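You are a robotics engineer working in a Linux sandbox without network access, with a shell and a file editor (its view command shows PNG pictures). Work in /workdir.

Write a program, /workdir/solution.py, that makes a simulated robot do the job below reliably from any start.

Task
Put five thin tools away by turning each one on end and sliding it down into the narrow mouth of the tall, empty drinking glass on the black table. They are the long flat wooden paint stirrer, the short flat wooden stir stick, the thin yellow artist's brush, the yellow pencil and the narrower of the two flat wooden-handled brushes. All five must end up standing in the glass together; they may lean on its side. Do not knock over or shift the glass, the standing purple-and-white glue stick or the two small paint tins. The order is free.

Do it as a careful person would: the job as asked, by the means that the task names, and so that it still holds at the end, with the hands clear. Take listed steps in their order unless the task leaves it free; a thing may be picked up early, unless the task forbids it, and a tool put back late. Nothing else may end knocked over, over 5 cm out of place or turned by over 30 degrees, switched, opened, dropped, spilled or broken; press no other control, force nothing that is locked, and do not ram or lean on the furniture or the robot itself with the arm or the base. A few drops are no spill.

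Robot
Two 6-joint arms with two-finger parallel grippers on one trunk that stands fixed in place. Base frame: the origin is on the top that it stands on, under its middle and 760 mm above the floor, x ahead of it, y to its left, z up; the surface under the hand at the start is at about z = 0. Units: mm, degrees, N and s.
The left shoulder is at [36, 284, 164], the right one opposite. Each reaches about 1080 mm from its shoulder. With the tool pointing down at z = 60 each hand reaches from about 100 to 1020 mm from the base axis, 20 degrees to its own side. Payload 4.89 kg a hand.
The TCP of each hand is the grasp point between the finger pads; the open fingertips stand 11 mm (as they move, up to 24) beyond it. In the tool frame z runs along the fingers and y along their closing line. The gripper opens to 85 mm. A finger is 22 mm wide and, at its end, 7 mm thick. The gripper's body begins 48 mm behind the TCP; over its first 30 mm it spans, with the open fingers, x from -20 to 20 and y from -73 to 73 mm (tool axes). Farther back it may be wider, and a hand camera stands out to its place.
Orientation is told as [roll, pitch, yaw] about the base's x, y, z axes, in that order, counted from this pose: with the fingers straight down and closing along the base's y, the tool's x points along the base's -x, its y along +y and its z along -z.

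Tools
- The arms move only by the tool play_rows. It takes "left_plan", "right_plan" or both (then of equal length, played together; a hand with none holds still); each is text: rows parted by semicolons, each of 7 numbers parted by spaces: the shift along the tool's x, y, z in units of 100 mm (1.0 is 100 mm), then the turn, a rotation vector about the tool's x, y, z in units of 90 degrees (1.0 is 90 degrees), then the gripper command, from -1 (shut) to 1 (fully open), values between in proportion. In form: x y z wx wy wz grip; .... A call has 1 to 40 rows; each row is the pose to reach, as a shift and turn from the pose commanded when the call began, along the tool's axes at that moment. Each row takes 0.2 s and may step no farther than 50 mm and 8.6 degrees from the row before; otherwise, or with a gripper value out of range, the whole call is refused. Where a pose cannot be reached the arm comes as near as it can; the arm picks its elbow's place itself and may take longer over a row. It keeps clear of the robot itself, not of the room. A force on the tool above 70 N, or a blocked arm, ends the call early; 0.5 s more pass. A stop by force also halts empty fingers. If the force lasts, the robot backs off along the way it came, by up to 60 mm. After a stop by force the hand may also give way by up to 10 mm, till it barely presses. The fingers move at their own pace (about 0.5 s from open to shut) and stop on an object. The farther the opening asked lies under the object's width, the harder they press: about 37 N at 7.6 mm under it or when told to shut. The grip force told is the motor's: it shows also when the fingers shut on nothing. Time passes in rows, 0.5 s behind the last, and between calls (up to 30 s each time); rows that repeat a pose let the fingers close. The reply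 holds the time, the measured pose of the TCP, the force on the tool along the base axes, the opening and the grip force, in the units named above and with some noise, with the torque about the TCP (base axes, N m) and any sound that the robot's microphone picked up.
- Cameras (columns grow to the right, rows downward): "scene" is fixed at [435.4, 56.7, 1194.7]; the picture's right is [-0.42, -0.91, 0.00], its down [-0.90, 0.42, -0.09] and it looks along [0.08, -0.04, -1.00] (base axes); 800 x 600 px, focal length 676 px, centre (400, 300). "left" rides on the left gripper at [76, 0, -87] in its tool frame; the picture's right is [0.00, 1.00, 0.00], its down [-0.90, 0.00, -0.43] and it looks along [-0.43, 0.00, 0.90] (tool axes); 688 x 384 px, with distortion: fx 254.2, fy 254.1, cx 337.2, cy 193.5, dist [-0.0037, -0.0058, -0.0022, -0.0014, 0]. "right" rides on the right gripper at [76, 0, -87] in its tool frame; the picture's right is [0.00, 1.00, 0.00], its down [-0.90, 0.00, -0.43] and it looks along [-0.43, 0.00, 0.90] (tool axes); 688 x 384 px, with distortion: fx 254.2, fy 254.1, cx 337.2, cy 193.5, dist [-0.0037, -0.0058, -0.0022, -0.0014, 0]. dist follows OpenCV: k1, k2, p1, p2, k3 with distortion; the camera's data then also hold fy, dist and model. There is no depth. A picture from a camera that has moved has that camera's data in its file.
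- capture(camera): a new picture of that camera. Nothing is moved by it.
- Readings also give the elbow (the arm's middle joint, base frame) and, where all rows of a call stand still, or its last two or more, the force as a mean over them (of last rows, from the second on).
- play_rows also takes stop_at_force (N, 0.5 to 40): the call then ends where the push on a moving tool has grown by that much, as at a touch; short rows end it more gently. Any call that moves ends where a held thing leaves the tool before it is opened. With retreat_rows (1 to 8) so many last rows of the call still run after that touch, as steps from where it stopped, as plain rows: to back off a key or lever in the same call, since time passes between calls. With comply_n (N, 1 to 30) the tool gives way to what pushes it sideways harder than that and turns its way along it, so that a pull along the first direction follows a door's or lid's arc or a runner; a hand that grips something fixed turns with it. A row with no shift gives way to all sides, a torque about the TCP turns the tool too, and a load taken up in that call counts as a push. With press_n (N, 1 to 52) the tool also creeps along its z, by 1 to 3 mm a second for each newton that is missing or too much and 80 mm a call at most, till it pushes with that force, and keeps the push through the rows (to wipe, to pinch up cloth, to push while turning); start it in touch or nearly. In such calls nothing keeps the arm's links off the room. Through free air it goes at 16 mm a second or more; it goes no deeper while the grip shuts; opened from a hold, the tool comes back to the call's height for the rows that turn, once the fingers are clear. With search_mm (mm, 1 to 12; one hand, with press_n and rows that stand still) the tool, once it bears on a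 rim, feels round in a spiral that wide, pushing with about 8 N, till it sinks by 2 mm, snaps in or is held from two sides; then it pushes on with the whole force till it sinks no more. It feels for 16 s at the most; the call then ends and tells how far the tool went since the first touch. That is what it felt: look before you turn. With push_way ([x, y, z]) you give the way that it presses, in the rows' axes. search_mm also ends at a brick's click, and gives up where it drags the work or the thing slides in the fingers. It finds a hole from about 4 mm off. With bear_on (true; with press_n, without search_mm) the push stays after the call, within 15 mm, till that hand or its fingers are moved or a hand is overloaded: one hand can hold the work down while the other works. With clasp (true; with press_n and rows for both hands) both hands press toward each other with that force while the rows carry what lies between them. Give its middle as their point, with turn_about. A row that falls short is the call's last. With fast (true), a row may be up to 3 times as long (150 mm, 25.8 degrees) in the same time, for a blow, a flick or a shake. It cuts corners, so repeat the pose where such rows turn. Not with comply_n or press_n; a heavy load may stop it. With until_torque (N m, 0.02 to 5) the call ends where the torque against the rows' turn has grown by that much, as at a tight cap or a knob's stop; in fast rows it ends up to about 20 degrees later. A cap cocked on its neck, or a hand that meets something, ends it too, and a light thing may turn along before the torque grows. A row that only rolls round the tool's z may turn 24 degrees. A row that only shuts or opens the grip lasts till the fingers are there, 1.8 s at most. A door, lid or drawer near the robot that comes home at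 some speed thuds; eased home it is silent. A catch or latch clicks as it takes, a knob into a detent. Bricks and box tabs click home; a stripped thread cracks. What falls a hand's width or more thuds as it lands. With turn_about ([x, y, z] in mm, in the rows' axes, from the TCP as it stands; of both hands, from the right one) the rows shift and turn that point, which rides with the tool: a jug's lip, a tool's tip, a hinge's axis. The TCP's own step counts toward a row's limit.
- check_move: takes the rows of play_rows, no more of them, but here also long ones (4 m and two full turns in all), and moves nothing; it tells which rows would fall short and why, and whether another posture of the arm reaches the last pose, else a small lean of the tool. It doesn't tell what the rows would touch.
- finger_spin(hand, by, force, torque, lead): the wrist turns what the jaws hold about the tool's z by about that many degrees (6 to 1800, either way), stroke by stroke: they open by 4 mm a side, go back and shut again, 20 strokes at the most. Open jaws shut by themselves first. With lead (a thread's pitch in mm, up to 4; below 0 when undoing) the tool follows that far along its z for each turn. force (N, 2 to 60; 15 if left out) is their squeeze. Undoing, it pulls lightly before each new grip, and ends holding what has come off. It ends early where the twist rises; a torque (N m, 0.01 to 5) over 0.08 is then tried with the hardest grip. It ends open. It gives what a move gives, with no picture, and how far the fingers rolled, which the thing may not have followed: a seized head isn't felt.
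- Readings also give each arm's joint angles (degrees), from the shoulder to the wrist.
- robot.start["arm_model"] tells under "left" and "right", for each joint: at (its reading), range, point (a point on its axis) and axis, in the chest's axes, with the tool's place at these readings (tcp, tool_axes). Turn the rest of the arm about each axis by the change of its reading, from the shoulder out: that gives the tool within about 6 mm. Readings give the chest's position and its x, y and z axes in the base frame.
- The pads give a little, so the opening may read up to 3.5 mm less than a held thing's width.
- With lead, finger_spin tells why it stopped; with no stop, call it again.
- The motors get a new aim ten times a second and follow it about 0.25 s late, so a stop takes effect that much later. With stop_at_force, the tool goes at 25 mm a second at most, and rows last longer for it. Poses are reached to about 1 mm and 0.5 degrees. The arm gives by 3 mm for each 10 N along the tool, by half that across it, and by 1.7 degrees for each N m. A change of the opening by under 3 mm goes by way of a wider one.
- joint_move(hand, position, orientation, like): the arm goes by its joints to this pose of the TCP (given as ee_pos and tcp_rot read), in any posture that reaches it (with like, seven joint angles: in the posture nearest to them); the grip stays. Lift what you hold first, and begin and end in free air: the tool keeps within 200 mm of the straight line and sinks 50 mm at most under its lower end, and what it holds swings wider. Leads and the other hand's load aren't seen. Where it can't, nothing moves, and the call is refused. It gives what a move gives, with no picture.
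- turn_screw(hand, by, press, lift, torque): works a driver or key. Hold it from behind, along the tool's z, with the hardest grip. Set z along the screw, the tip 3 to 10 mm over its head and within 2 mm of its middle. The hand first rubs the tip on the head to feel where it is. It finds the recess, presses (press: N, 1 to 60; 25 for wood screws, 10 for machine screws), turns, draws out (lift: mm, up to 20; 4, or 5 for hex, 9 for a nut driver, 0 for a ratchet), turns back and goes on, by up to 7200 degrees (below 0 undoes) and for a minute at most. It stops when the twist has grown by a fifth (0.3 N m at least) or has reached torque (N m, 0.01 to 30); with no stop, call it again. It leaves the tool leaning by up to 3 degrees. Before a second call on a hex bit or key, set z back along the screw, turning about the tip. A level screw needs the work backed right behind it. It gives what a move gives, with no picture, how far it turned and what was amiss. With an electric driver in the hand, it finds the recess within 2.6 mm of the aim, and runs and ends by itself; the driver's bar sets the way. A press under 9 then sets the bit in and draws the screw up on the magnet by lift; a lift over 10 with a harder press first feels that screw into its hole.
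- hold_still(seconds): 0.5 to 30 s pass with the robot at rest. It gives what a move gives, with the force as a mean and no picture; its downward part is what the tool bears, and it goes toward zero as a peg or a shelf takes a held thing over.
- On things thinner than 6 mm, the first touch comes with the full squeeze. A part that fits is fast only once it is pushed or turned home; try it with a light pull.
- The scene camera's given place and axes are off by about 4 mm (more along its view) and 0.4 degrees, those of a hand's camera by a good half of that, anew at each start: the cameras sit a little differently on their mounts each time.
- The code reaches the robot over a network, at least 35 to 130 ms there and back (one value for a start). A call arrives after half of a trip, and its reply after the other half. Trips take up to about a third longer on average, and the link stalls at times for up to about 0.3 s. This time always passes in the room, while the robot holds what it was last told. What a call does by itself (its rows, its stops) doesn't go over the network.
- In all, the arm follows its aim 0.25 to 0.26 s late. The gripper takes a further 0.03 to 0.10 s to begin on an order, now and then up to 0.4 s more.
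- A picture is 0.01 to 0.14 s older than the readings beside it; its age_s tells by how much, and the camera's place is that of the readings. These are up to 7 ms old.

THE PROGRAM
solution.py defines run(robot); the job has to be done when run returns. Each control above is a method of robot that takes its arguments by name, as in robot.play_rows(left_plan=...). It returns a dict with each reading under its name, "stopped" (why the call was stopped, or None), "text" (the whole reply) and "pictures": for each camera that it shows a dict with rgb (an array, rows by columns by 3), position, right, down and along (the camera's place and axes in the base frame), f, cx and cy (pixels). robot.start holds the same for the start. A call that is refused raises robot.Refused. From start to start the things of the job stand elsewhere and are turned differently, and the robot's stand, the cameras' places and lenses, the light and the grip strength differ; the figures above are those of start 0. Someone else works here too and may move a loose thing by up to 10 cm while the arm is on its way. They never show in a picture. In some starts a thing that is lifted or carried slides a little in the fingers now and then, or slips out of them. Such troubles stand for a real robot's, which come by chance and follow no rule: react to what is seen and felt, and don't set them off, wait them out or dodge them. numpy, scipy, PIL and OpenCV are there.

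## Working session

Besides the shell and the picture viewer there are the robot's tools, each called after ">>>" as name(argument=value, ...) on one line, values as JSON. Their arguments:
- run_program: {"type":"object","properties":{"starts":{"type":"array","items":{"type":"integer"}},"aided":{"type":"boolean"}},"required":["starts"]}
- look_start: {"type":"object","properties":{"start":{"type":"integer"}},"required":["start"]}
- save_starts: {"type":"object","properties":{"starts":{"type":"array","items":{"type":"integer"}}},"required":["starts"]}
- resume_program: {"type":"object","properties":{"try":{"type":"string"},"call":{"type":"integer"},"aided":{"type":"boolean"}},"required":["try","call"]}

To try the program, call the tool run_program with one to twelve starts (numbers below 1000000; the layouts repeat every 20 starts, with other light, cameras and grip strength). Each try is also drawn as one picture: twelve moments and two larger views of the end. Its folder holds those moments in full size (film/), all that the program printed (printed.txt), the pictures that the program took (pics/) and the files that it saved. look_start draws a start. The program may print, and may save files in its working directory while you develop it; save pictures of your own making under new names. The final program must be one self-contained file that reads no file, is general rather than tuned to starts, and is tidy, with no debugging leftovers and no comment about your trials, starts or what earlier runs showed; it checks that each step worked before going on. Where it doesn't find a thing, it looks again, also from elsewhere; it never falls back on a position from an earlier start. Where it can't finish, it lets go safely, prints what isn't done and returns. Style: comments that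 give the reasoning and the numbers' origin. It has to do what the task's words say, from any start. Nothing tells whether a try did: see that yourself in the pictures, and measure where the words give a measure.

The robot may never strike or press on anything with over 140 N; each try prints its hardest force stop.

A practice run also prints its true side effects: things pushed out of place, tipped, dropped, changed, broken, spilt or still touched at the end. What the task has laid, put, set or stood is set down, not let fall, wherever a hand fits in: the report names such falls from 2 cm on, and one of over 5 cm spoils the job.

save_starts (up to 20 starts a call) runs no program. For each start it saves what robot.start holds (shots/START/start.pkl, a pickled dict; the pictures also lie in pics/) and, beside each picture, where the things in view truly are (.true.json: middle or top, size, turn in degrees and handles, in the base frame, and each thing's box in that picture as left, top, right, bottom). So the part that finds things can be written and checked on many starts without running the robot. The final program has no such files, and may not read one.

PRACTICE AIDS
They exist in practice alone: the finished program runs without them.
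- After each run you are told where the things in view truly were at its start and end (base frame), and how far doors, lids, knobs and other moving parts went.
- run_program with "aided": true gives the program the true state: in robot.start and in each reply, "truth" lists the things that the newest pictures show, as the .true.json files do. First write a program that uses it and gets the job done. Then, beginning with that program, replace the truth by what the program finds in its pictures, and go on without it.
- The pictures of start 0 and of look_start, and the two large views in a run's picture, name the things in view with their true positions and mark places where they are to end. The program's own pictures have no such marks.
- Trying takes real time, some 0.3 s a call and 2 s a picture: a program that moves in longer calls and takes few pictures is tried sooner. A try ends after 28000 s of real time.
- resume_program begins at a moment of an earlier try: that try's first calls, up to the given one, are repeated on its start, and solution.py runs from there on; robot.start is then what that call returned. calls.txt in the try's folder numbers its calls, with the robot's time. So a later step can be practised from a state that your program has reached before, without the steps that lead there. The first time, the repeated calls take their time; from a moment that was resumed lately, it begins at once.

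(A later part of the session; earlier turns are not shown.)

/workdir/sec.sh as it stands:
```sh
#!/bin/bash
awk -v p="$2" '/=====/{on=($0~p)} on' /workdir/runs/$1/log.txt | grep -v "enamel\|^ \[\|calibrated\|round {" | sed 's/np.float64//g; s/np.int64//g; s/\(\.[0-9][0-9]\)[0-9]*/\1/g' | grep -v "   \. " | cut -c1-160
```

```bash
cd /workdir; sed 's/_faulty<_faulty5<//; s/np.float64//g' runs/017_start112/log.txt | grep -v "   \. \|calibrated\|round {\|^ \[" | sed 's/\(\.[0-9][0-9]\)[0-9]*/\1/g' | cut -c1-170 | awk '/===== artist/{on=1} on' | uniq | head -150
```

```text
 453.0 ===== artist's brush
 472.6 close artist's brush 0.53 roll 0 mid [ 375.2 -212.1   41.8] yaw -0.4 tilt 27.5  || true [374.0, -212.0, 42.0] 0.0 26
 472.6 grasp True True (False, 76, np.int64(166), 3.5, 6, False) 3.5 roll 0 cover 14.9 drop 0.0 ((3.59), (2.48))
 479.9 last look 0.56 0.54 [ 0.65  0.24  0.34  0.65 -0.32  0.34]
 479.9 final lie mid [ 375.4 -212.1   42.1] yaw -0.5 tilt 27.4  || true [374.0, -212.0, 42.0] 0.0 26
 484.1       TRUE yellow artist brush [372.0, -212.0, 42.0] 0.0 26 [-1.0, 84.0]
 484.1 down [ 0.24 -0.5   0.26] [0.3 0.3 0.6]
 485.5       TRUE wide chip brush [384.0, -283.0, 42.0] -10.0 29 [-6.0, 90.0]
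 485.5 shut 9.5 7.97 [-0.1  0.   0. ]
 486.4       TRUE yellow artist brush [360.0, -211.0, 63.0] -1.0 26 [21.0, 106.0]
 486.4 way out [-50.   86.6   0. ]
 488.3       TRUE yellow artist brush [311.0, -125.0, 89.0] -1.0 26 [46.0, 132.0]
 488.3 way in 0.0 ab [[ -4.   -13.  ]
 492.7       TRUE yellow artist brush [573.0, 44.0, 289.0] -18.0 80 [200.0, 378.0]
 492.7 INJECT artist's brush hover 0.74
 494.4       TRUE yellow artist brush [673.0, -11.0, 4.0] -28.0 1 [-2.0, 9.0]
 496.2 SETBACK it slipped out of the fingers
 511.9 spot artist's brush 0.52 False mid [673.9 -10.5   5.8] yaw -27.6 tilt 1.3  || true [673.0, -11.0, 4.0] -28.0 1
 511.9 ===== artist's brush
 523.1 close artist's brush 0.64 roll 0 mid [674.  -11.1   5.4] yaw -27.9 tilt 0.9  || true [673.0, -11.0, 4.0] -28.0 1
 523.1 slide [ 44.19 -23.4   27.22] 0.0 [132.56 -70.19  -0.  ]
 563.7       TRUE yellow artist brush [722.0, -35.0, 5.0] -28.0 3 [-2.0, 13.0]
 579.7 close artist's brush 0.63 roll 0 mid [722.5 -34.9   5.5] yaw -29.1 tilt 0.0  || true [722.0, -35.0, 5.0] -28.0 3
 599.6 spot artist's brush 0.63 False mid [722.3 -35.5   6.1] yaw -28.2 tilt 0.0  || true [722.0, -35.0, 5.0] -28.0 3
 626.8 close artist's brush 0.63 roll 0 mid [722.8 -35.7   4.6] yaw -28.3 tilt 0.5  || true [722.0, -35.0, 5.0] -28.0 3
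 626.8 slide [ 44.02 -23.71  27.22] 0.0 [ 96.84 -52.17  -0.  ]
 656.8       TRUE yellow artist brush [775.0, -64.0, 4.0] -28.0 1 [-1.0, 9.0]
 672.8 close artist's brush 0.64 roll 0 mid [776.1 -63.7   7.1] yaw -29.2 tilt -2.1  || true [775.0, -64.0, 4.0] -28.0 1
 692.6 spot artist's brush 0.62 False mid [775.1 -63.6   6.6] yaw -28.2 tilt -0.0  || true [775.0, -64.0, 4.0] -28.0 1
 705.5 close artist's brush 0.62 roll 0 mid [775.9 -62.6  11.6] yaw -29.5 tilt -3.9  || true [775.0, -64.0, 4.0] -28.0 1
 724.1 spot artist's brush 0.61 False mid [775.4 -63.7   4.7] yaw -28.2 tilt 1.4  || true [775.0, -64.0, 4.0] -28.0 1
 736.3 close artist's brush 0.62 roll 0 mid [776.  -62.3  11.2] yaw -29.4 tilt -3.2  || true [775.0, -64.0, 4.0] -28.0 1
 755.4 spot artist's brush 0.61 False mid [775.9 -63.9   5.6] yaw -28.2 tilt 0.6  || true [775.0, -64.0, 4.0] -28.0 1
 767.9 close artist's brush 0.62 roll 0 mid [776.1 -62.5  11. ] yaw -29.4 tilt -3.4  || true [775.0, -64.0, 4.0] -28.0 1
 786.6 spot artist's brush 0.61 False mid [775.3 -63.5   5. ] yaw -28.1 tilt 1.3  || true [775.0, -64.0, 4.0] -28.0 1
 786.6 SETBACK it does not stay where it was seen
 790.5 ===== artist's brush
 800.7 close artist's brush 0.63 roll 0 mid [776.1 -62.2  11.9] yaw -29.6 tilt -4.3  || true [775.0, -64.0, 4.0] -28.0 1
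 819.5 spot artist's brush 0.61 False mid [775.3 -63.4   6. ] yaw -28.1 tilt 0.7  || true [775.0, -64.0, 4.0] -28.0 1
 832.5 close artist's brush 0.63 roll 0 mid [776.2 -62.2  12.2] yaw -29.6 tilt -4.1  || true [775.0, -64.0, 4.0] -28.0 1
 851.4 spot artist's brush 0.61 False mid [775.2 -63.4   5.7] yaw -28.2 tilt 1.0  || true [775.0, -64.0, 4.0] -28.0 1
 863.7 close artist's brush 0.63 roll 0 mid [776.  -62.5  11.1] yaw -29.3 tilt -3.2  || true [775.0, -64.0, 4.0] -28.0 1
 882.6 spot artist's brush 0.62 False mid [775.  -63.5   5.6] yaw -28.1 tilt 1.1  || true [775.0, -64.0, 4.0] -28.0 1
 894.9 close artist's brush 0.62 roll 0 mid [775.9 -62.   11.8] yaw -29.6 tilt -3.9  || true [775.0, -64.0, 4.0] -28.0 1
 913.6 spot artist's brush 0.62 False mid [775.1 -63.5   5.9] yaw -28.1 tilt 1.2  || true [775.0, -64.0, 4.0] -28.0 1
 913.6 SETBACK it does not stay where it was seen
 917.9 ===== artist's brush
 928.0 close artist's brush 0.62 roll 0 mid [776.  -62.4  11.4] yaw -29.4 tilt -3.5  || true [775.0, -64.0, 4.0] -28.0 1
 946.7 spot artist's brush 0.62 False mid [775.  -63.5   5.3] yaw -28.1 tilt 1.3  || true [775.0, -64.0, 4.0] -28.0 1
 958.9 close artist's brush 0.62 roll 0 mid [776.1 -62.1  11.3] yaw -29.4 tilt -3.3  || true [775.0, -64.0, 4.0] -28.0 1
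 977.6 spot artist's brush 0.62 False mid [775.1 -63.7   5.2] yaw -28.1 tilt 1.0  || true [775.0, -64.0, 4.0] -28.0 1
 989.7 close artist's brush 0.62 roll 0 mid [776.  -62.6  11.1] yaw -29.5 tilt -3.6  || true [775.0, -64.0, 4.0] -28.0 1
1008.5 spot artist's brush 0.61 False mid [775.3 -63.5   5.4] yaw -28.2 tilt 1.1  || true [775.0, -64.0, 4.0] -28.0 1
1020.6 close artist's brush 0.63 roll 0 mid [776.  -62.2  12.4] yaw -29.6 tilt -4.2  || true [775.0, -64.0, 4.0] -28.0 1
1039.2 spot artist's brush 0.62 False mid [775.5 -63.8   5.2] yaw -28.2 tilt 1.1  || true [775.0, -64.0, 4.0] -28.0 1
1039.2 SETBACK it does not stay where it was seen
1042.9 ===== artist's brush
1052.8 close artist's brush 0.62 roll 0 mid [775.9 -62.5  10.9] yaw -29.4 tilt -2.9  || true [775.0, -64.0, 4.0] -28.0 1
1052.8 slide [ 43.51 -24.51  24.66] 8.53e-07 [ 34.85 -19.63  -0.  ]
1088.7 close artist's brush 0.63 roll 0 mid [776.5 -62.4  11.3] yaw -29.6 tilt -4.2  || true [775.0, -64.0, 4.0] -28.0 1
1088.7 slide [ 43.34 -24.66  23.54] 8.53e-07 [ 34.77 -19.78  -0.  ]
1122.0 close artist's brush 0.62 roll 0 mid [775.9 -62.   11.7] yaw -29.5 tilt -3.5  || true [775.0, -64.0, 4.0] -28.0 1
1122.0 slide [ 43.43 -24.58  24.14] 8.53e-07 [ 34.81 -19.7   -0.  ]
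1141.7 SETBACK it does not stay where it was seen
1143.0 ===== artist's brush
1159.4 close artist's brush 0.63 roll 0 mid [776.  -62.4  10.8] yaw -29.3 tilt -2.8  || true [775.0, -64.0, 4.0] -28.0 1
1159.4 slide [ 43.56 -24.42  24.79] 8.53e-07 [ 34.89 -19.56  -0.  ]
1197.5 close artist's brush 0.63 roll 0 mid [776.1 -62.7  10. ] yaw -29.4 tilt -2.9  || true [775.0, -64.0, 4.0] -28.0 1
1197.5 slide [ 43.57 -24.53  27.22] 8.53e-07 [ 34.85 -19.63  -0.  ]
1222.3       TRUE yellow artist brush [809.0, -83.0, 4.0] -28.0 1 [-2.0, 9.0]
1239.3 close artist's brush 0.63 roll 0 mid [810.3 -82.   11.4] yaw -29.5 tilt -3.6  || true [809.0, -83.0, 4.0] -28.0 1
1259.4 spot artist's brush 0.61 False mid [810.3 -84.5  11. ] yaw -27.8 tilt -4.5  || true [809.0, -83.0, 4.0] -28.0 1
1272.8 close artist's brush 0.62 roll 0 mid [810.1 -81.6  12.6] yaw -29.5 tilt -3.8  || true [809.0, -83.0, 4.0] -28.0 1
1272.8 grasp False False (False, 69, (34.0), 10, 6, True) 8.4 roll 0 cover 23.6 drop 125.5 ((49.33), (8.63))
1284.2 last look 0.65 0.38 [-1.08  0.18  0.07 -2.87 -3.07  0.08]
1284.2 final lie mid [810.1 -83.6   4.4] yaw 151.3 tilt 0.0  || true [809.0, -83.0, 4.0] -28.0 1
1289.0 down [-0.43  0.21 -0.35] [-0.3  0.3  0.2]
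1290.4 shut 8.9 7.30 [-1.   0.5  1. ]
1291.3       TRUE yellow artist brush [808.0, -84.0, 29.0] -29.0 1 [23.0, 34.0]
1291.3 way out [0. 0. 0.]
1292.6       TRUE yellow artist brush [809.0, -84.0, 54.0] -29.0 1 [49.0, 60.0]
1292.6 lay down mid [346.  -48.    4.4] yaw 71.2 tilt -0.0  || true [809.0, -84.0, 54.0] -29.0 1
1302.2       TRUE yellow artist brush [346.0, -49.0, 48.0] -109.0 1 [42.0, 53.0]
1304.2       TRUE yellow artist brush [346.0, -48.0, 16.0] -109.0 1 [10.0, 21.0]
1306.6       TRUE yellow artist brush [346.0, -49.0, 5.0] -109.0 1 [-1.0, 10.0]
1306.6 laid True [-0.01  0.21  1.2 ] [ 0.3 -0.7  0. ]
1317.1 close artist's brush 0.55 roll 0 mid [345.9 -51.7   4.9] yaw -108.3 tilt -1.4  || true [346.0, -49.0, 5.0] -109.0 1
1317.1 grasp True True (False, 76, np.int64(166), 6, 6, False) 3.9 roll 0 cover 16.6 drop 0.0 ((98.40), (22.46))
1322.6 last look 0.55 0.48 [ 1.18  0.61 -0.   -1.04  1.36  0.  ]
1322.6 final lie mid [345.9 -51.1   4.4] yaw -108.7 tilt 0.0  || true [346.0, -49.0, 5.0] -109.0 1
1327.3 down [0.47 0.65 0.75] [-0.1 -0.3  0.4]
1328.8 shut 9.1 7.98 [-0.1  0.  -0.6]
1329.8       TRUE yellow artist brush [347.0, -49.0, 31.0] -109.0 1 [26.0, 35.0]
1329.8 way out [0. 0. 0.]
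1331.0       TRUE yellow artist brush [347.0, -49.0, 55.0] -109.0 1 [51.0, 60.0]
1331.0 way in 0.0 ab [[ -4.   -13.  ]
1338.4       TRUE yellow artist brush [591.0, 74.0, 323.0] -134.0 91 [233.0, 413.0]
1345.2 glass check 0.35 [ 4.44 -0.06] [(270.0)]
1353.0 in hand 0.61 [0.68, 0.54] [ 1.08 -0.01 -7.06  1.29 -0.89  1.59] mid [590.   73.5 323.7] yaw -132.7 tilt 86.2  || true [591.0, 74.0, 323.0] -134.0 91
1353.0 way in 0.0 ab [[ -4.   -13.  ]
1354.4       TRUE yellow artist brush [587.0, 77.0, 309.0] -84.0 88 [219.0, 399.0]
1362.8       TRUE yellow artist brush [586.0, 89.0, 113.0] -84.0 88 [23.0, 203.0]
1365.6       TRUE yellow artist brush [587.0, 91.0, 104.0] -84.0 88 [14.0, 194.0]
1365.6 inserted [-0.33  0.21  0.41] [ 0.  -0.6  0.7] mid [586.1  90.6 104.2] yaw -86.4 tilt 86.0  || true [587.0, 91.0, 104.0] -84.0 88
1366.9       TRUE yellow artist brush [594.0, 87.0, 103.0] -50.0 82 [14.0, 193.0]
1377.1 glass after [596.  106.3] 0.40
1377.1 newcomer artist's brush 0.54 False mid [593.8  87.6 102.7] yaw -50.0 tilt 82.2  || true [594.0, 87.0, 103.0] -50.0 82
1377.1 standing stir stick 0.22 0.17 False mid [614.1 101.7  88.8] yaw 26.3 tilt 86.2  || true [615.0, 96.0, 89.0] 146.0 85
1377.1 standing narrow brush 0.36 0.33 False mid [612.2  96.3 111.6] yaw -32.1 tilt 86.6  || true [609.0, 99.0, 111.0] -29.0 83
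1377.1 ===== pencil
1397.2 close pencil 0.59 roll 0 mid [733.  151.5   3.5] yaw 74.0 tilt 0.4  || true [733.0, 153.0, 4.0] 74.0 0
1397.2 grasp True True (False, 76, np.int64(158), 3.5, 6, False) 3.4 roll 0 cover 14.5 drop 2.3 ((83.37), (22.46))
1402.8 last look 0.42 0.38 [ 1.11  1.83 -0.    0.39  2.03  0.  ]
1402.8 final lie mid [733.2 151.8   3.9] yaw 74.2 tilt 0.0  || true [733.0, 153.0, 4.0] 74.0 0
1407.6 down [ 0.13 -0.25 -0.35] [0.3 0.5 0.5]
1409.1 shut 6.4 7.8 [ 0.4 -0.3 -0.1]
1410.1       TRUE pencil [734.0, 153.0, 29.0] 75.0 21 [24.0, 34.0]
1410.1 way out [0. 0. 0.]
1411.3       TRUE pencil [734.0, 152.0, 54.0] 74.0 21 [49.0, 59.0]
1411.3 way in 0.0 ab [[-4.   14.  ]
1416.2       TRUE pencil [686.0, 127.0, 310.0] 36.0 54 [242.0, 378.0]
1416.2 INJECT pencil hover 0.55
1418.0       TRUE pencil [937.0, 298.0, -743.0] -106.0 37 [-757.0, -728.0]
1419.7       TRUE pencil [935.0, 290.0, -756.0] -106.0 36 [-762.0, -751.0]
1419.7 SETBACK it slipped out of the fingers
1434.9 spot pencil 0.27 False mid [ 563.7 -117.   126.8] yaw -97.9 tilt -22.0  || true [935.0, 290.0, -756.0] -106.0 36
1434.9 spot pencil 0.22 False mid [ 567.6 -112.1  130.5] yaw -93.6 tilt -29.4  || true [935.0, 290.0, -756.0] -106.0 36
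1518.2 spot paint stirrer 0.6 False mid [500.  179.9  74.3] yaw 90.1 tilt 0.1  || true [500.0, 180.0, 74.0] -90.0 0
1518.2 spot pencil 0.15 False mid [560.8 -93.1 135. ] yaw -33.4 tilt -72.7  || true [935.0, 290.0, -756.0] -106.0 36
1518.2 spot pencil 0.15 False mid [ 583.5 -107.4   78.5] yaw 151.6 tilt 64.1  || true [935.0, 290.0, -756.0] -106.0 36
1518.2 spot pencil 0.15 False mid [ 583.4 -107.4   78.4] yaw 151.6 tilt 64.1  || true [935.0, 290.0, -756.0] -106.0 36
1518.2 spot pencil 0.15 False mid [ 574.3 -112.2   79.8] yaw -172.7 tilt 58.0  || true [935.0, 290.0, -756.0] -106.0 36
1550.2 glass after [596.32 106.79] 0.38
1550.2 newcomer pencil 0.2 False mid [589.3  86.7  97.8] yaw -96.1 tilt 83.4  || true [935.0, 290.0, -756.0] -106.0 36
1550.2 standing stir stick 0.22 0.15 False mid [609.   95.6  90.2] yaw -137.7 tilt 83.6  || true [615.0, 96.0, 89.0] 146.0 85
1550.2 standing narrow brush 0.35 0.32 False mid [611.6  96.6 111.1] yaw -29.7 tilt 85.4  || true [609.0, 99.0, 111.0] -29.0 83
1550.2 standing artist's brush 0.54 0.53 False mid [593.9  87.2 101.8] yaw -51.4 tilt 82.0  || true [594.0, 87.0, 103.0] -50.0 82
1550.2 ===== pencil
1580.1 spot pencil 0.21 False mid [565.9 -93.4 123.1] yaw -104.0 tilt -78.9  || true [935.0, 290.0, -756.0] -106.0 36
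1580.1 spot pencil 0.21 False mid [ 578.  -106.8   98.7] yaw -90.2 tilt -76.8  || true [935.0, 290.0, -756.0] -106.0 36
1580.1 spot pencil 0.2 False mid [ 579.9 -121.8   64.1] yaw 100.5 tilt 71.2  || true [935.0, 290.0, -756.0] -106.0 36
1580.1 spot pencil 0.2 False mid [ 569.3 -102.8  104.5] yaw -72.3 tilt -60.6  || true [935.0, 290.0, -756.0] -106.0 36
1658.3 spot paint stirrer 0.61 False mid [499.7 180.   73.5] yaw 90.1 tilt 0.1  || true [500.0, 180.0, 74.0] -90.0 0
1658.3 spot pencil 0.17 False mid [ 586.3 -103.    79.5] yaw 162.6 tilt 60.6  || true [935.0, 290.0, -756.0] -106.0 36
1658.3 spot pencil 0.17 False mid [ 586.4 -103.    79.2] yaw 162.6 tilt 60.8  || true [935.0, 290.0, -756.0] -106.0 36
1658.3 spot pencil 0.17 False mid [ 580.4 -101.2   90.3] yaw -16.6 tilt -60.6  || true [935.0, 290.0, -756.0] -106.0 36
1658.3 spot pencil 0.16 False mid [ 569.2 -102.8  110.7] yaw -43.8 tilt -61.2  || true [935.0, 290.0, -756.0] -106.0 36
1685.1 glass after [596.03 106.92] 0.37
1685.1 newcomer pencil 0.19 True mid [590.7  89.6  98. ] yaw -79.9 tilt 85.2  || true [935.0, 290.0, -756.0] -106.0 36
1685.1 standing stir stick 0.23 0.17 False mid [611.7  98.1  87.2] yaw -125.3 tilt 88.1  || true [615.0, 96.0, 89.0] 146.0 85
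```

```bash
cd /workdir; for f in runs/0*/log.txt; do awk -v f=$f '/=====/{t=$3" "$4} / shut /{ if ($3+0 < $4-3.5) print f, t, $3, $4}' $f; done
```

```text
runs/007_start15/log.txt stir stick 0.0 18.0
runs/007_start15/log.txt stir stick 0.0 18.0
runs/007_start5/log.txt pencil  0.0 7.8
runs/013_start7/log.txt stir stick 0.0 18.0
runs/014_start1/log.txt stir stick 0.0 18.0
runs/014_start1/log.txt stir stick 0.0 18.0
runs/014_start1/log.txt stir stick 0.2 18.0
runs/014_start1/log.txt stir stick 0.0 18.0
runs/014_start1/log.txt stir stick 0.5 18.0
runs/014_start1/log.txt stir stick 0.0 18.0
runs/014_start1/log.txt stir stick 0.2 18.0
runs/014_start1/log.txt stir stick 0.0 18.0
runs/014_start1/log.txt stir stick 0.0 18.0
runs/014_start18/log.txt stir stick 0.0 18.0
runs/014_start18/log.txt stir stick 0.0 18.0
runs/014_start18/log.txt stir stick 0.1 18.0
runs/014_start18/log.txt stir stick 0.0 18.0
runs/014_start18/log.txt stir stick 0.2 18.0
runs/014_start18/log.txt stir stick 0.1 18.0
runs/014_start18/log.txt artist's brush 0.0 7.9811209789827
runs/014_start18/log.txt artist's brush 2.5 7.9811209789827
runs/014_start18/log.txt artist's brush 1.7 7.9811209789827
runs/014_start19/log.txt stir stick 0.1 18.0
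runs/014_start19/log.txt stir stick 0.0 18.0
runs/014_start19/log.txt stir stick 0.1 18.0
runs/014_start19/log.txt stir stick 0.0 18.0
runs/014_start19/log.txt stir stick 0.1 18.0
runs/014_start19/log.txt stir stick 0.0 18.0
runs/014_start19/log.txt stir stick 0.0 18.0
runs/014_start19/log.txt stir stick 0.0 18.0
runs/015_start108/log.txt narrow brush 19.4 25.46
runs/015_start116/log.txt stir stick 0.0 18.0
runs/015_start119/log.txt stir stick 0.1 18.0
runs/015_start119/log.txt stir stick 0.0 18.0
runs/017_start111/log.txt narrow brush 1.7 19.355464475926812
runs/017_start112/log.txt paint stirrer 4.2 26.0
runs/017_start113/log.txt narrow brush 20.8 25.46
```

```bash
cd /workdir; sed 's/_faulty<_faulty5<//; s/np.float64//g' runs/017_start112/log.txt | grep -v "look_at\|survey\|calibrated\|round {\|^ \[\|spot pencil" | sed 's/\(\.[0-9][0-9]\)[0-9]*/\1/g' | cut -c1-170 | awk '/===== paint/{on=1} on' | uniq | grep -v settle | head -90; grep -n -B12 -A14 "shut 2.5\|shut 1.7" runs/014_start18/log.txt | sed 's/np.float64//g; s/\(\.[0-9][0-9]\)[0-9]*/\1/g' | grep -v settle | cut -c1-170
```

```text
2235.3 ===== paint stirrer
2241.6    . 750 r swing<travel<park<take 28 [329.9, -469.2, 400.6] [-0.4, -0.1, -0.2] 85.1 [0.6, -0.2, -0.4] 
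2250.2 close paint stirrer 0.61 roll -2 mid [500.1 180.9  73.5] yaw 90.3 tilt -0.6  || true [500.0, 180.0, 74.0] -90.0 0
2250.2 grasp True False (False, 55, (242.0), 15, 6, False) 15 roll 0 cover 13.0 drop 0.0 ((37.30), (17.24))
2252.6    . 755 l grip<take 3 [430.5, 151.2, 210.4] [27.3, 10.6, -84.7] 38.0 [-0.1, -0.3, -1.0] 
2255.6    . 756 l swing<travel<take 11 [500.5, 59.2, 126.3] [-0.1, 34.2, -89.5] 38.0 [0.3, 0.4, -0.5] 
2256.6    . 757 l line<take 2 [500.6, 59.9, 108.4] [-0.3, 34.6, -90.1] 38.0 [0.2, 0.0, 0.2] 
2256.6 last look 0.61 0.59 [ 0.64 -0.28  0.03 -0.02 -0.28  0.  ]
2256.6 final lie mid [500.3 180.6  73.6] yaw -89.8 tilt 0.5  || true [500.0, 180.0, 74.0] -90.0 0
2257.8    . 759 l line<close_on<take 2 [500.8, 59.0, 108.6] [0.6, 34.3, -89.7] 38.0 [0.7, -0.5, 0.9] 
2266.8    . 764 l feel<close_on<take 23 [500.6, 59.3, 85.5] [0.0, 34.5, -89.7] 38.0 [-0.1, -0.5, -0.4] 
2266.8 down [-0.32 -0.17 -0.13] [-0.1 -0.5 -0.4]
2268.2    . 765 l grip<close_on<take 3 [500.6, 59.2, 85.5] [0.0, 34.5, -89.7] 26.0 [-0.6, 0.4, 0.6] 
2268.2 shut 26.0 26.0 [-0.6  0.4  0.6]
2269.2    . 766 l line<take 2 [500.1, 60.2, 111.3] [0.0, 34.5, -89.7] 26.0 [-0.3, -0.5, -0.6] 
2269.2       TRUE wooden paint paddle [500.0, 181.0, 100.0] -90.0 0 [97.0, 102.0]
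2269.2 way out [0. 0. 0.]
2270.4    . 767 l line<take 3 [500.3, 59.7, 135.3] [0.0, 34.5, -89.7] 26.0 [-0.5, 0.3, 0.7] 
2270.4       TRUE wooden paint paddle [500.0, 181.0, 124.0] -90.0 0 [121.0, 126.0]
2270.4 way in 0.0 ab [[-12.   0.]
2275.3    . 769 l swing<travel<hover<stand_in_glass 20 [581.3, 101.1, 430.3] [8.2, -39.1, -40.2] 26.0 [0.7, 0.0, 0.5] 
2275.3       TRUE wooden paint paddle [571.0, 125.0, 312.0] -56.0 74 [191.0, 433.0]
2275.3 INJECT paint stirrer hover 0.65
2276.9    . 770 l swing<travel<hover<stand_in_glass 4 [581.3, 101.0, 430.3] [8.2, -39.1, -40.2] 55.5 [-0.1, 0.0, 0.0]  heard: thud
2276.9       TRUE wooden paint paddle [525.0, 17.0, 39.0] -106.0 26 [-2.0, 81.0]
2278.8    . 771 l swing<travel<hover<stand_in_glass 4 [581.3, 101.0, 430.3] [8.2, -39.1, -40.2] 0.0 [0.6, -0.3, 0.4] 
2278.8 SETBACK it slipped out of the fingers
2296.9 spot paint stirrer 0.54 False mid [525.1  17.4  38.5] yaw -106.4 tilt 16.0  || true [525.0, 17.0, 39.0] -106.0 26
2296.9 ===== paint stirrer
2308.3 close paint stirrer 0.56 roll 18 mid [525.6  17.3  38.8] yaw -106.2 tilt 16.2  || true [525.0, 17.0, 39.0] -106.0 26
2308.3 grasp False True (False, 60, np.int64(134), 15, 6, False) 15 roll 0 cover 25.4 drop 24.1 ((33.40), (9.03))
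2311.2    . 784 l grip<take 3 [449.8, 7.2, 175.8] [27.1, 10.5, -101.2] 37.8 [-0.2, 0.3, -0.1] 
2313.7    . 785 l swing<travel<take 9 [527.0, 21.6, 91.0] [0.2, 14.0, -106.0] 37.8 [-0.6, -0.2, -0.2] 
2314.7    . 786 l line<take 2 [525.3, 15.2, 73.8] [0.2, 14.0, -106.0] 37.8 [-0.7, 0.2, 0.0] 
2314.7 last look 0.62 0.54 [ 1.14 -0.15  0.34  0.35  0.01  0.08]
2314.7 final lie mid [526.2  17.8  38.2] yaw -106.6 tilt 16.3  || true [525.0, 17.0, 39.0] -106.0 26
2316.0    . 788 l line<close_on<take 2 [525.5, 16.5, 73.9] [-0.2, 13.7, -106.6] 37.8 [0.6, -0.4, -0.5] 
2321.1    . 789 l feel<close_on<take 23 [524.0, 9.7, 52.6] [0.1, 13.3, -106.5] 37.8 [0.1, 0.5, -0.5] 
2321.1 down [0.64 0.2  0.21] [ 0.1  0.5 -0.5]
2322.5    . 790 l grip<close_on<take 3 [523.9, 9.7, 52.6] [0.0, 13.3, -106.4] 25.0 [-0.6, -0.5, -0.6] 
2322.5 shut 25.0 26.0 [-0.6 -0.5 -0.6]
2323.4    . 791 l line<take 2 [526.6, 17.0, 77.7] [0.1, 13.3, -106.5] 25.0 [0.1, 0.5, 0.1] 
2323.4       TRUE wooden paint paddle [529.0, 24.0, 65.0] -106.0 28 [23.0, 107.0]
2323.4       TRUE tall glass [598.0, 106.0, 75.0] 90.0 0 [0.0, 150.0]
2323.4       TRUE yellow artist brush [596.0, 87.0, 103.0] -49.0 82 [14.0, 193.0]
2323.4       TRUE narrow chip brush [611.0, 98.0, 111.0] -29.0 83 [14.0, 208.0]
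2323.4 way out [0. 0. 0.]
2324.7    . 792 l line<take 3 [526.4, 17.1, 102.0] [0.1, 13.3, -106.5] 25.0 [0.8, 0.1, -0.4] 
2324.7       TRUE wooden paint paddle [529.0, 24.0, 89.0] -107.0 28 [47.0, 132.0]
2324.7 lay down mid [346. -66.   2.] yaw -106.5 tilt -0.0  || true [529.0, 24.0, 89.0] -107.0 28
2330.2    . 794 l swing<travel<lay_down 21 [341.8, -77.4, 70.9] [0.0, 29.5, -106.5] 4.0 [0.6, -0.8, 0.2] 
2330.2       TRUE wooden paint paddle [345.0, -67.0, 59.0] -107.0 90 [45.0, 72.0]
2330.2       TRUE yellow artist brush [598.0, 87.0, 103.0] -44.0 82 [14.0, 193.0]
2330.2       TRUE narrow chip brush [611.0, 100.0, 111.0] -21.0 84 [14.0, 208.0]
2330.2       TRUE wooden stir stick [615.0, 93.0, 89.0] 107.0 85 [14.0, 164.0]
2332.1    . 795 l feel<lay_down 7 [342.7, -77.8, 38.2] [0.1, 30.2, -106.5] 4.0 [-0.6, 0.4, 0.4] 
2332.1       TRUE wooden paint paddle [346.0, -67.0, 24.0] -107.0 90 [10.0, 38.0]
2334.6    . 796 l feel<lay_down 12 [342.4, -78.1, 28.6] [0.0, 29.7, -106.5] 4.0 [0.0, -0.6, 1.5] stopped in row 9 (left hand): the force on the tool changed by as much as
2334.6       TRUE wooden paint paddle [346.0, -68.0, 14.0] -107.0 90 [1.0, 27.0]
2334.6 laid True [-0.15 -0.46  2.3 ] [ 0.  -0.6  1.5]
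2335.5    . 797 l line<lay_down 2 [342.2, -77.6, 29.4] [0.0, 29.5, -106.5] 4.0 [0.3, -1.3, 0.4] 
2336.9    . 798 l grip<let_go<lay_down 3 [342.2, -77.6, 29.4] [0.0, 29.5, -106.5] 16.0 [0.6, 0.7, 0.3] 
2338.0    . 799 l line<lay_down 3 [343.4, -77.7, 79.1] [0.0, 29.5, -106.5] 16.0 [-0.6, -0.1, -0.4] 
2345.9 close paint stirrer 0.4 roll 48 mid [343.3 -66.6  11.1] yaw -106.7 tilt -0.7  || true [346.0, -68.0, 14.0] -107.0 90
2345.9 grasp True False (False, 62, (234.0), 15, 6, False) 12.0 roll 0 cover 23.5 drop 0.0 ((123.49), (17.37))
2347.9    . 804 l grip<take 3 [270.0, -76.2, 139.7] [27.3, 10.8, -101.1] 38.3 [-0.4, 0.7, 0.5] 
2356.8    . 805 l swing<travel<take 40 [374.2, 38.1, 115.4] [-0.4, 27.3, 72.1] 38.3 [-0.2, -0.6, -0.5] 
2358.4    . 806 l swing<travel<take 5 [374.9, 38.9, 67.6] [-0.1, 27.1, 73.1] 38.3 [0.6, -1.1, 0.0] 
2359.3    . 807 l line<take 2 [374.9, 38.6, 48.8] [-0.1, 27.1, 73.1] 38.3 [0.9, -0.4, -0.7] 
2359.3 last look 0.13 0.08 [ 0.39 -0.16  0.46  1.24 -0.44  1.44]
2359.3 final lie mid [343.6 -66.3  11.2] yaw 73.1 tilt 0.7  || true [346.0, -68.0, 14.0] -107.0 90
2360.6    . 809 l line<close_on<take 2 [376.2, 39.3, 47.0] [0.3, 27.4, 73.3] 38.3 [0.2, 0.3, 0.6] 
2368.6    . 813 l feel<close_on<take 24 [376.0, 39.2, 27.1] [-0.1, 27.4, 73.1] 38.3 [-0.1, 0.4, 2.0] stopped in row 23 (left hand): the force on the tool changed by as mu
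2368.6 down [ 0.02 -0.33  0.23] [-0.1  0.4  2. ]
2369.9    . 814 l grip<close_on<take 3 [376.5, 38.9, 28.1] [-0.2, 27.4, 73.0] 4.2 [0.7, 0.1, 2.6] 
2369.9 shut 4.2 26.0 [0.7 0.1 2.6]
2370.9    . 815 l line<take 2 [375.3, 38.4, 52.3] [-0.1, 27.4, 73.1] 4.2 [-0.2, 0.8, 0.0] 
2370.9       TRUE wooden paint paddle [344.0, -68.0, 39.0] -107.0 90 [25.0, 53.0]
2370.9 way out [0. 0. 0.]
2372.2    . 816 l line<take 3 [375.5, 38.8, 77.0] [-0.1, 27.4, 73.1] 4.2 [-0.7, -0.6, -0.1] 
2372.2       TRUE wooden paint paddle [344.0, -68.0, 63.0] -107.0 90 [49.0, 77.0]
2372.2 SETBACK it cannot be held by its end
2372.2 SETBACK there is no free place to lay it down
2408.4    . 818 l swing<travel<park<withdraw 28 [331.6, 469.5, 401.7] [0.2, 0.3, -0.2] 4.2 [0.0, 0.2, -0.1] 
2408.4       TRUE wooden paint paddle [245.0, 469.0, 328.0] -180.0 90 [246.0, 409.0]
2417.0    . 819 l feel<withdraw 40 [332.7, 468.8, 242.2] [0.1, 0.3, -0.1] 4.2 [0.1, -0.1, 0.2] 
2417.0       TRUE wooden paint paddle [246.0, 469.0, 168.0] -180.0 90 [87.0, 249.0]
2422.4    . 820 l feel<withdraw 40 [330.6, 470.3, 153.2] [0.1, 0.4, -0.2] 4.2 [0.7, -0.2, -1.0] stopped in row 24 (left hand): the force on the tool changed by as much as
2422.4       TRUE wooden paint paddle [246.0, 470.0, 77.0] -180.0 90 [-5.0, 158.0]
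2423.7    . 821 l grip<let_go<withdraw 3 [330.6, 470.2, 153.2] [0.1, 0.3, -0.2] 23.9 [-0.3, 0.4, 0.4] 
505- 739.3    . 376 l _faulty<swing<travel<take 9 [337.8, 17.1, 67.1] [0.1, 14.0, 86.9] 19.6 [0.2, -0.9, -0.3] 
506- 740.3    . 377 l _faulty<line<take 2 [337.2, 14.8, 49.4] [0.1, 14.0, 86.9] 19.6 [-0.3, -0.2, 0.5] 
507- 740.3 last look 0.37 0.35 [-0.4  -0.2   0.   -0.5  -0.19  0.  ]
508- 740.3 final lie mid [334.  -55.2   4.4] yaw 87.0 tilt 0.0  || true [334.0, -56.0, 5.0] 87.0 2
509- 741.6    . 379 l _faulty<line<close_on<take 2 [337.5, 15.4, 36.8] [0.2, 14.0, 86.9] 19.6 [0.6, -0.3, -1.0] 
513- 747.7    . 383 l _faulty<feel<close_on<take 16 [338.5, 16.0, 28.2] [-0.1, 14.1, 87.2] 19.6 [-0.5, -0.5, 2.0] stopped in row 13 (left hand): the force on the tool cha
514- 747.7 down [ 0.18 -0.82  1.75] [-0.5 -0.5  2. ]
515- 753.7    . 384 l _faulty<grip<close_on<take 3 [338.5, 16.1, 30.9] [-0.2, 14.2, 87.1] 2.5 [-0.4, -0.2, 7.0] 
516- 753.7       TRUE yellow artist brush [340.0, -60.0, 8.0] 88.0 4 [-2.0, 18.0]
517: 753.7 shut 2.5 7.98 [-0.4 -0.2  7. ]
518- 754.7    . 385 l _faulty<line<take 2 [337.3, 16.9, 52.3] [-0.1, 14.2, 87.1] 2.5 [0.4, -0.5, -0.3] 
519- 754.7       TRUE yellow artist brush [339.0, -59.0, 19.0] 87.0 16 [9.0, 28.0]
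520- 754.7 way out [0. 0. 0.]
521- 755.9    . 386 l _faulty<line<take 3 [338.0, 17.7, 78.1] [0.1, 14.0, 87.2] 2.5 [0.0, -0.4, -0.5] 
522- 755.9       TRUE yellow artist brush [338.0, -57.0, 35.0] 85.0 30 [16.0, 54.0]
523- 755.9 lay down mid [328.  -84.    4.4] yaw 87.2 tilt 0.0  || true [338.0, -57.0, 35.0] 85.0 30
524- 758.0    . 388 l _faulty<swing<travel<lay_down 5 [331.4, -13.5, 76.5] [0.0, 14.5, 87.2] 2.1 [-0.8, 0.5, 0.4] 
525- 758.0       TRUE yellow artist brush [334.0, -84.0, 25.0] 87.0 40 [-3.0, 53.0]
526- 758.0       TRUE wide chip brush [382.0, -281.0, 41.0] -13.0 29 [-6.0, 89.0]
527- 760.0    . 389 l _faulty<feel<lay_down 7 [333.9, -13.2, 42.6] [-0.3, 14.1, 87.1] 2.1 [-0.1, -1.0, 0.3] 
528- 760.0       TRUE yellow artist brush [334.0, -87.0, 10.0] 85.0 21 [5.0, 16.0]
529- 762.4    . 390 l _faulty<feel<lay_down 10 [330.3, -13.2, 32.7] [0.1, 14.1, 87.2] 2.1 [-1.0, 0.1, 1.8] stopped in row 9 (left hand): the force on the tool changed by 
530- 762.4 laid True [-1.22 -0.53  1.8 ] [-1.   0.1  1.8]
531- 763.4    . 391 l _faulty<line<lay_down 2 [330.3, -13.2, 33.8] [0.2, 14.1, 87.2] 2.1 [-0.1, 0.4, 0.4] 
--
563- 802.7 last look 0.33 0.33 [ 0.58  0.04 -0.   -0.74  0.18  0.  ]
564- 802.7 final lie mid [333.  -81.5   4.4] yaw 83.9 tilt 0.0  || true [333.0, -83.0, 7.0] 84.0 5
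565- 804.0    . 418 l _faulty<line<close_on<take 2 [341.3, -10.9, 38.3] [0.3, 14.0, 83.7] 20.4 [-0.3, -0.1, 0.5] 
570- 811.0    . 423 l _faulty<feel<close_on<take 16 [340.1, -10.3, 29.1] [-0.1, 13.9, 84.0] 20.4 [-0.3, -0.6, 0.8] stopped in row 12 (left hand): the force on the tool ch
571- 811.0 down [0.43 0.52 2.65] [-0.3 -0.6  0.8]
572- 812.4    . 424 l _faulty<grip<close_on<take 3 [340.1, -10.2, 29.5] [-0.1, 13.9, 84.0] 1.7 [0.8, 0.2, 0.9] 
573- 812.4       TRUE yellow artist brush [338.0, -84.0, 9.0] 80.0 40 [-1.0, 20.0]
574- 812.4       TRUE wide chip brush [377.0, -284.0, 40.0] -13.0 27 [-5.0, 85.0]
575: 812.4 shut 1.7 7.98 [0.8 0.2 0.9]
576- 813.4    . 425 l _faulty<line<take 2 [340.5, -11.3, 54.7] [-0.1, 13.9, 83.9] 1.7 [-0.1, -0.8, -0.3] 
577- 813.4       TRUE yellow artist brush [345.0, -84.0, 15.0] 84.0 8 [-1.0, 31.0]
578- 813.4 way out [0. 0. 0.]
579- 814.6    . 426 l _faulty<line<take 3 [339.8, -9.5, 79.0] [-0.1, 13.9, 84.0] 1.7 [-0.6, -0.5, -0.6] 
580- 814.6       TRUE yellow artist brush [343.0, -82.0, 27.0] 82.0 21 [-2.0, 55.0]
581- 814.6       TRUE wide chip brush [374.0, -287.0, 39.0] -13.0 30 [-7.0, 85.0]
582- 814.6 lay down mid [328.  -84.    4.4] yaw 84.0 tilt 0.0  || true [343.0, -82.0, 27.0] 82.0 21
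583- 816.6    . 428 l _faulty<swing<travel<lay_down 4 [336.1, -12.8, 75.3] [-0.1, 13.9, 83.9] 1.7 [0.4, 0.3, 1.2] 
584- 816.6       TRUE yellow artist brush [341.0, -85.0, 25.0] 84.0 19 [-2.0, 51.0]
585- 818.6    . 429 l _faulty<feel<lay_down 7 [335.0, -13.8, 41.3] [-0.1, 13.9, 84.0] 1.7 [0.6, 0.2, 0.0] 
586- 818.6       TRUE yellow artist brush [341.0, -89.0, 10.0] 85.0 6 [2.0, 18.0]
587- 818.6       TRUE wide chip brush [372.0, -282.0, 5.0] -17.0 2 [-1.0, 12.0]
588- 821.1    . 430 l _faulty<feel<lay_down 10 [335.1, -12.9, 30.6] [0.3, 14.0, 84.0] 1.7 [-0.3, 0.7, 0.6] stopped in row 10 (left hand): the force on the tool changed by
589- 821.1       TRUE yellow artist brush [338.0, -89.0, 10.0] 83.0 28 [-1.0, 21.0]
```

```bash
cd /workdir; sed 's/_faulty<_faulty5<//' runs/017_start112/log.txt | awk '$1+0>692 && $1+0<740' | cut -c1-170;  sed 's/_faulty<_faulty5<//' runs/017_start112/log.txt | awk '$1+0>1052 && $1+0<1090' | cut -c1-200; grep -h "round {" runs/017_start112/log.txt | head -1
```

```text
 692.6    . 237 l swing<travel<look_at<look_round<search<find_lost<examine<take 32 [784.9, 6.9, 222.0] [-25.9, 13.5, 33.2] 85.0 [-0.4, 0.2, 0.1] 
 692.6 spot artist's brush 0.62 False mid [775.1 -63.6   6.6] yaw -28.2 tilt -0.0  || true [775.0, -64.0, 4.0] -28.0 1
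 698.0    . 239 l swing<travel<look_at<examine<take 9 [789.9, 11.6, 140.9] [-27.7, 10.8, 6.6] 85.0 [-0.2, -0.9, 0.0] 
 705.5    . 241 l swing<travel<look_at<examine<take 33 [737.9, -59.0, 156.9] [13.9, 6.2, -116.6] 85.0 [-0.5, 0.4, -0.4] 
 705.5 close artist's brush 0.62 roll 0 mid [775.9 -62.6  11.6] yaw -29.5 tilt -3.9  || true [775.0, -64.0, 4.0] -28.0 1
 712.9    . 243 l swing<travel<look_at<look_round<search<find_lost<examine<take 31 [704.9, -61.9, 233.6] [0.1, -11.6, -0.2] 85.0 [-0.7, -0.2, 0.0] 
 718.3    . 245 l swing<travel<look_at<look_round<search<find_lost<examine<take 23 [726.9, -69.2, 241.1] [12.6, 7.0, -88.3] 85.0 [0.0, 0.5, 0.1] 
 724.1    . 247 l swing<travel<look_at<look_round<search<find_lost<examine<take 25 [809.7, 31.4, 222.9] [-25.4, 13.2, -6.4] 85.0 [0.2, 0.8, 0.8] 
 724.1 spot artist's brush 0.61 False mid [775.4 -63.7   4.7] yaw -28.2 tilt 1.4  || true [775.0, -64.0, 4.0] -28.0 1
 728.7    . 249 l swing<travel<look_at<examine<take 7 [790.2, 12.1, 140.7] [-27.4, 11.0, 6.3] 85.0 [-0.2, -0.1, 0.1] 
 736.3    . 251 l swing<travel<look_at<examine<take 33 [736.8, -60.2, 157.3] [14.0, 5.6, -116.6] 85.0 [0.0, -0.3, 0.3] 
 736.3 close artist's brush 0.62 roll 0 mid [776.  -62.3  11.2] yaw -29.4 tilt -3.2  || true [775.0, -64.0, 4.0] -28.0 1
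1052.8    . 354 l swing<travel<look_at<examine<take 33 [737.4, -59.9, 155.8] [13.5, 5.7, -116.5] 85.0 [-0.8, 0.0, -1.6] 
1052.8 close artist's brush 0.62 roll 0 mid [775.9 -62.5  10.9] yaw -29.4 tilt -2.9  || true [775.0, -64.0, 4.0] -28.0 1
1052.8 slide [ 43.51 -24.51  24.66] 8.537736462515939e-07 [ 34.85 -19.63  -0.  ]
1059.6    . 356 l grip<slide_free<take 3 [737.4, -59.9, 155.7] [13.5, 5.7, -116.5] 0.0 [-0.2, 0.1, -0.2] 
1062.4    . 357 l swing<travel<slide_free<take 10 [741.7, -43.0, 81.0] [0.0, 0.2, -139.9] 0.0 [-0.4, 0.1, 0.4] 
1063.4    . 358 l line<slide_free<take 2 [741.3, -42.2, 54.5] [-0.1, 0.2, -139.9] 0.0 [0.0, -0.2, 0.2] 
1064.3    . 359 l line<settle<slide_free<take 2 [740.3, -42.9, 54.2] [-0.1, -0.1, -140.3] 0.0 [0.2, 0.3, -0.2] 
1065.3    . 360 l line<settle<slide_free<take 2 [740.3, -42.9, 54.1] [-0.1, -0.1, -140.3] 0.0 [-0.3, -1.2, 0.1] 
1066.3    . 361 l line<settle<slide_free<take 2 [741.8, -43.1, 54.0] [0.4, -0.2, -139.8] 0.0 [-0.5, 0.8, 1.2] 
1067.2    . 362 l line<settle<slide_free<take 2 [741.6, -42.1, 53.9] [-0.1, -0.1, -139.8] 0.0 [-0.9, -0.3, -0.7] 
1071.8    . 363 l feel<slide_free<take 20 [741.2, -43.1, 33.6] [-0.1, 0.2, -140.1] 0.0 [0.3, -0.2, -0.5] 
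1073.0    . 364 l line<slide_free<take 3 [741.0, -43.2, 73.9] [-0.1, 0.2, -140.1] 0.0 [0.1, -0.8, -0.3] 
1081.2    . 365 l swing<travel<look_at<examine<take 37 [792.3, 12.3, 147.1] [-27.6, 10.4, 5.0] 85.0 [0.1, -0.7, -0.1] 
1088.7    . 367 l swing<travel<look_at<examine<take 33 [737.7, -56.8, 164.1] [13.7, 5.7, -117.7] 85.0 [-0.5, -0.2, -0.6] 
1088.7 close artist's brush 0.63 roll 0 mid [776.5 -62.4  11.3] yaw -29.6 tilt -4.2  || true [775.0, -64.0, 4.0] -28.0 1
1088.7 slide [ 43.34 -24.66  23.54] 8.537736462515939e-07 [ 34.77 -19.78  -0.  ]
  74.4 round {'stand': [array([ 604., -212.])], 'cup': [array([586., 320.]), array([686., 350.]), array([586., 420.]), array([586., 520.]), array([686., 470.])], 'tin': [array([500., 180.]), array([830.,   0.])], 'glue': [array([960.,  -8.])], 'glass': [array([596., 106.]), array([532., 390.]), array([528., 460.])]}
```

View /workdir/start0/pics/000_scene.png

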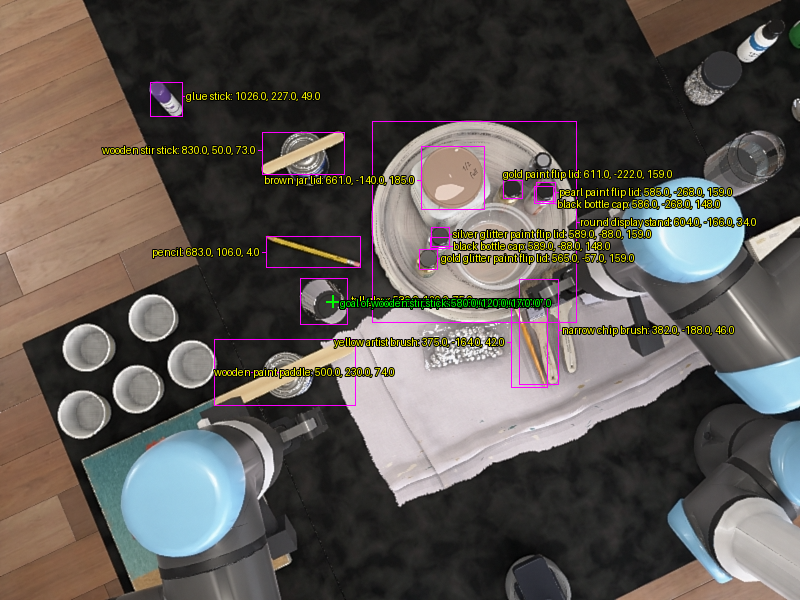

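```bash
cd /workdir; ls runs/016_start200 runs/017_start111 | grep -v pkl | head -40; grep -h "lay down" runs/01[5-7]*/log.txt | awk '{print $5,$6,$7,$8,$9,$10}' | head -50 | tr '\n' ';'
```

```text
runs/016_start200:
calls.txt
film
film.png
pics
printed.txt
solution.py

runs/017_start111:
calls.txt
film
film.png
log.txt
pics
printed.txt
solution.py
[830. 50. 73.] yaw 61.2 tilt;[346. -12. 3.] yaw 74.2 tilt;[830. 0. 73.] yaw -168.1 tilt;[346. -66. 3.] yaw 74.3 tilt;[830. 50. 73.] yaw 68.6 tilt;[346. -12. 3.] yaw 74.2 tilt;[346. 24. 3.] yaw -108.2 tilt;[780. 50. 73.] yaw -110.7 tilt;[292. -12. 3.] yaw 74.0 tilt;[292. 24. 3.] yaw -97.5 tilt;[706. 132. 1.] yaw -71.4 tilt;[706. 132. 1.] yaw -71.7 tilt;[706. 132. 1.] yaw -71.7 tilt;[706. 132. 1.] yaw -71.2 tilt;[346. -12. 3.] yaw 74.2 tilt;[346. 24. 3.] yaw 69.7 tilt;[500. 230. 73.] yaw -111.7 tilt;[500. 230. 73.] yaw 68.9 tilt;[500. 230. 73.] yaw 69.3 tilt;[500. 230. 73.] yaw 68.5 tilt;[500. 230. 73.] yaw 68.5 tilt;[828. 50. 73.] yaw 64.2 tilt;[346. -12. 3.] yaw 73.6 tilt;[346. -12. 3.] yaw 74.4 tilt;[346. -66. 3.] yaw 74.0 tilt;[346. -48. 4.4] yaw 71.2 tilt;[346. -66. 2.] yaw -106.5 tilt;[346. 24. 3.] yaw 74.4 tilt;[346. 24. 3.] yaw -104.8 tilt;[346. -66. 3.] yaw 74.4 tilt;[328. -48. 2.] yaw 90.0 tilt;[346. -66. 3.] yaw 74.5 tilt;[346. -66. 3.] yaw 74.1 tilt;[760. 150. 3.] yaw 16.0 tilt;
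```

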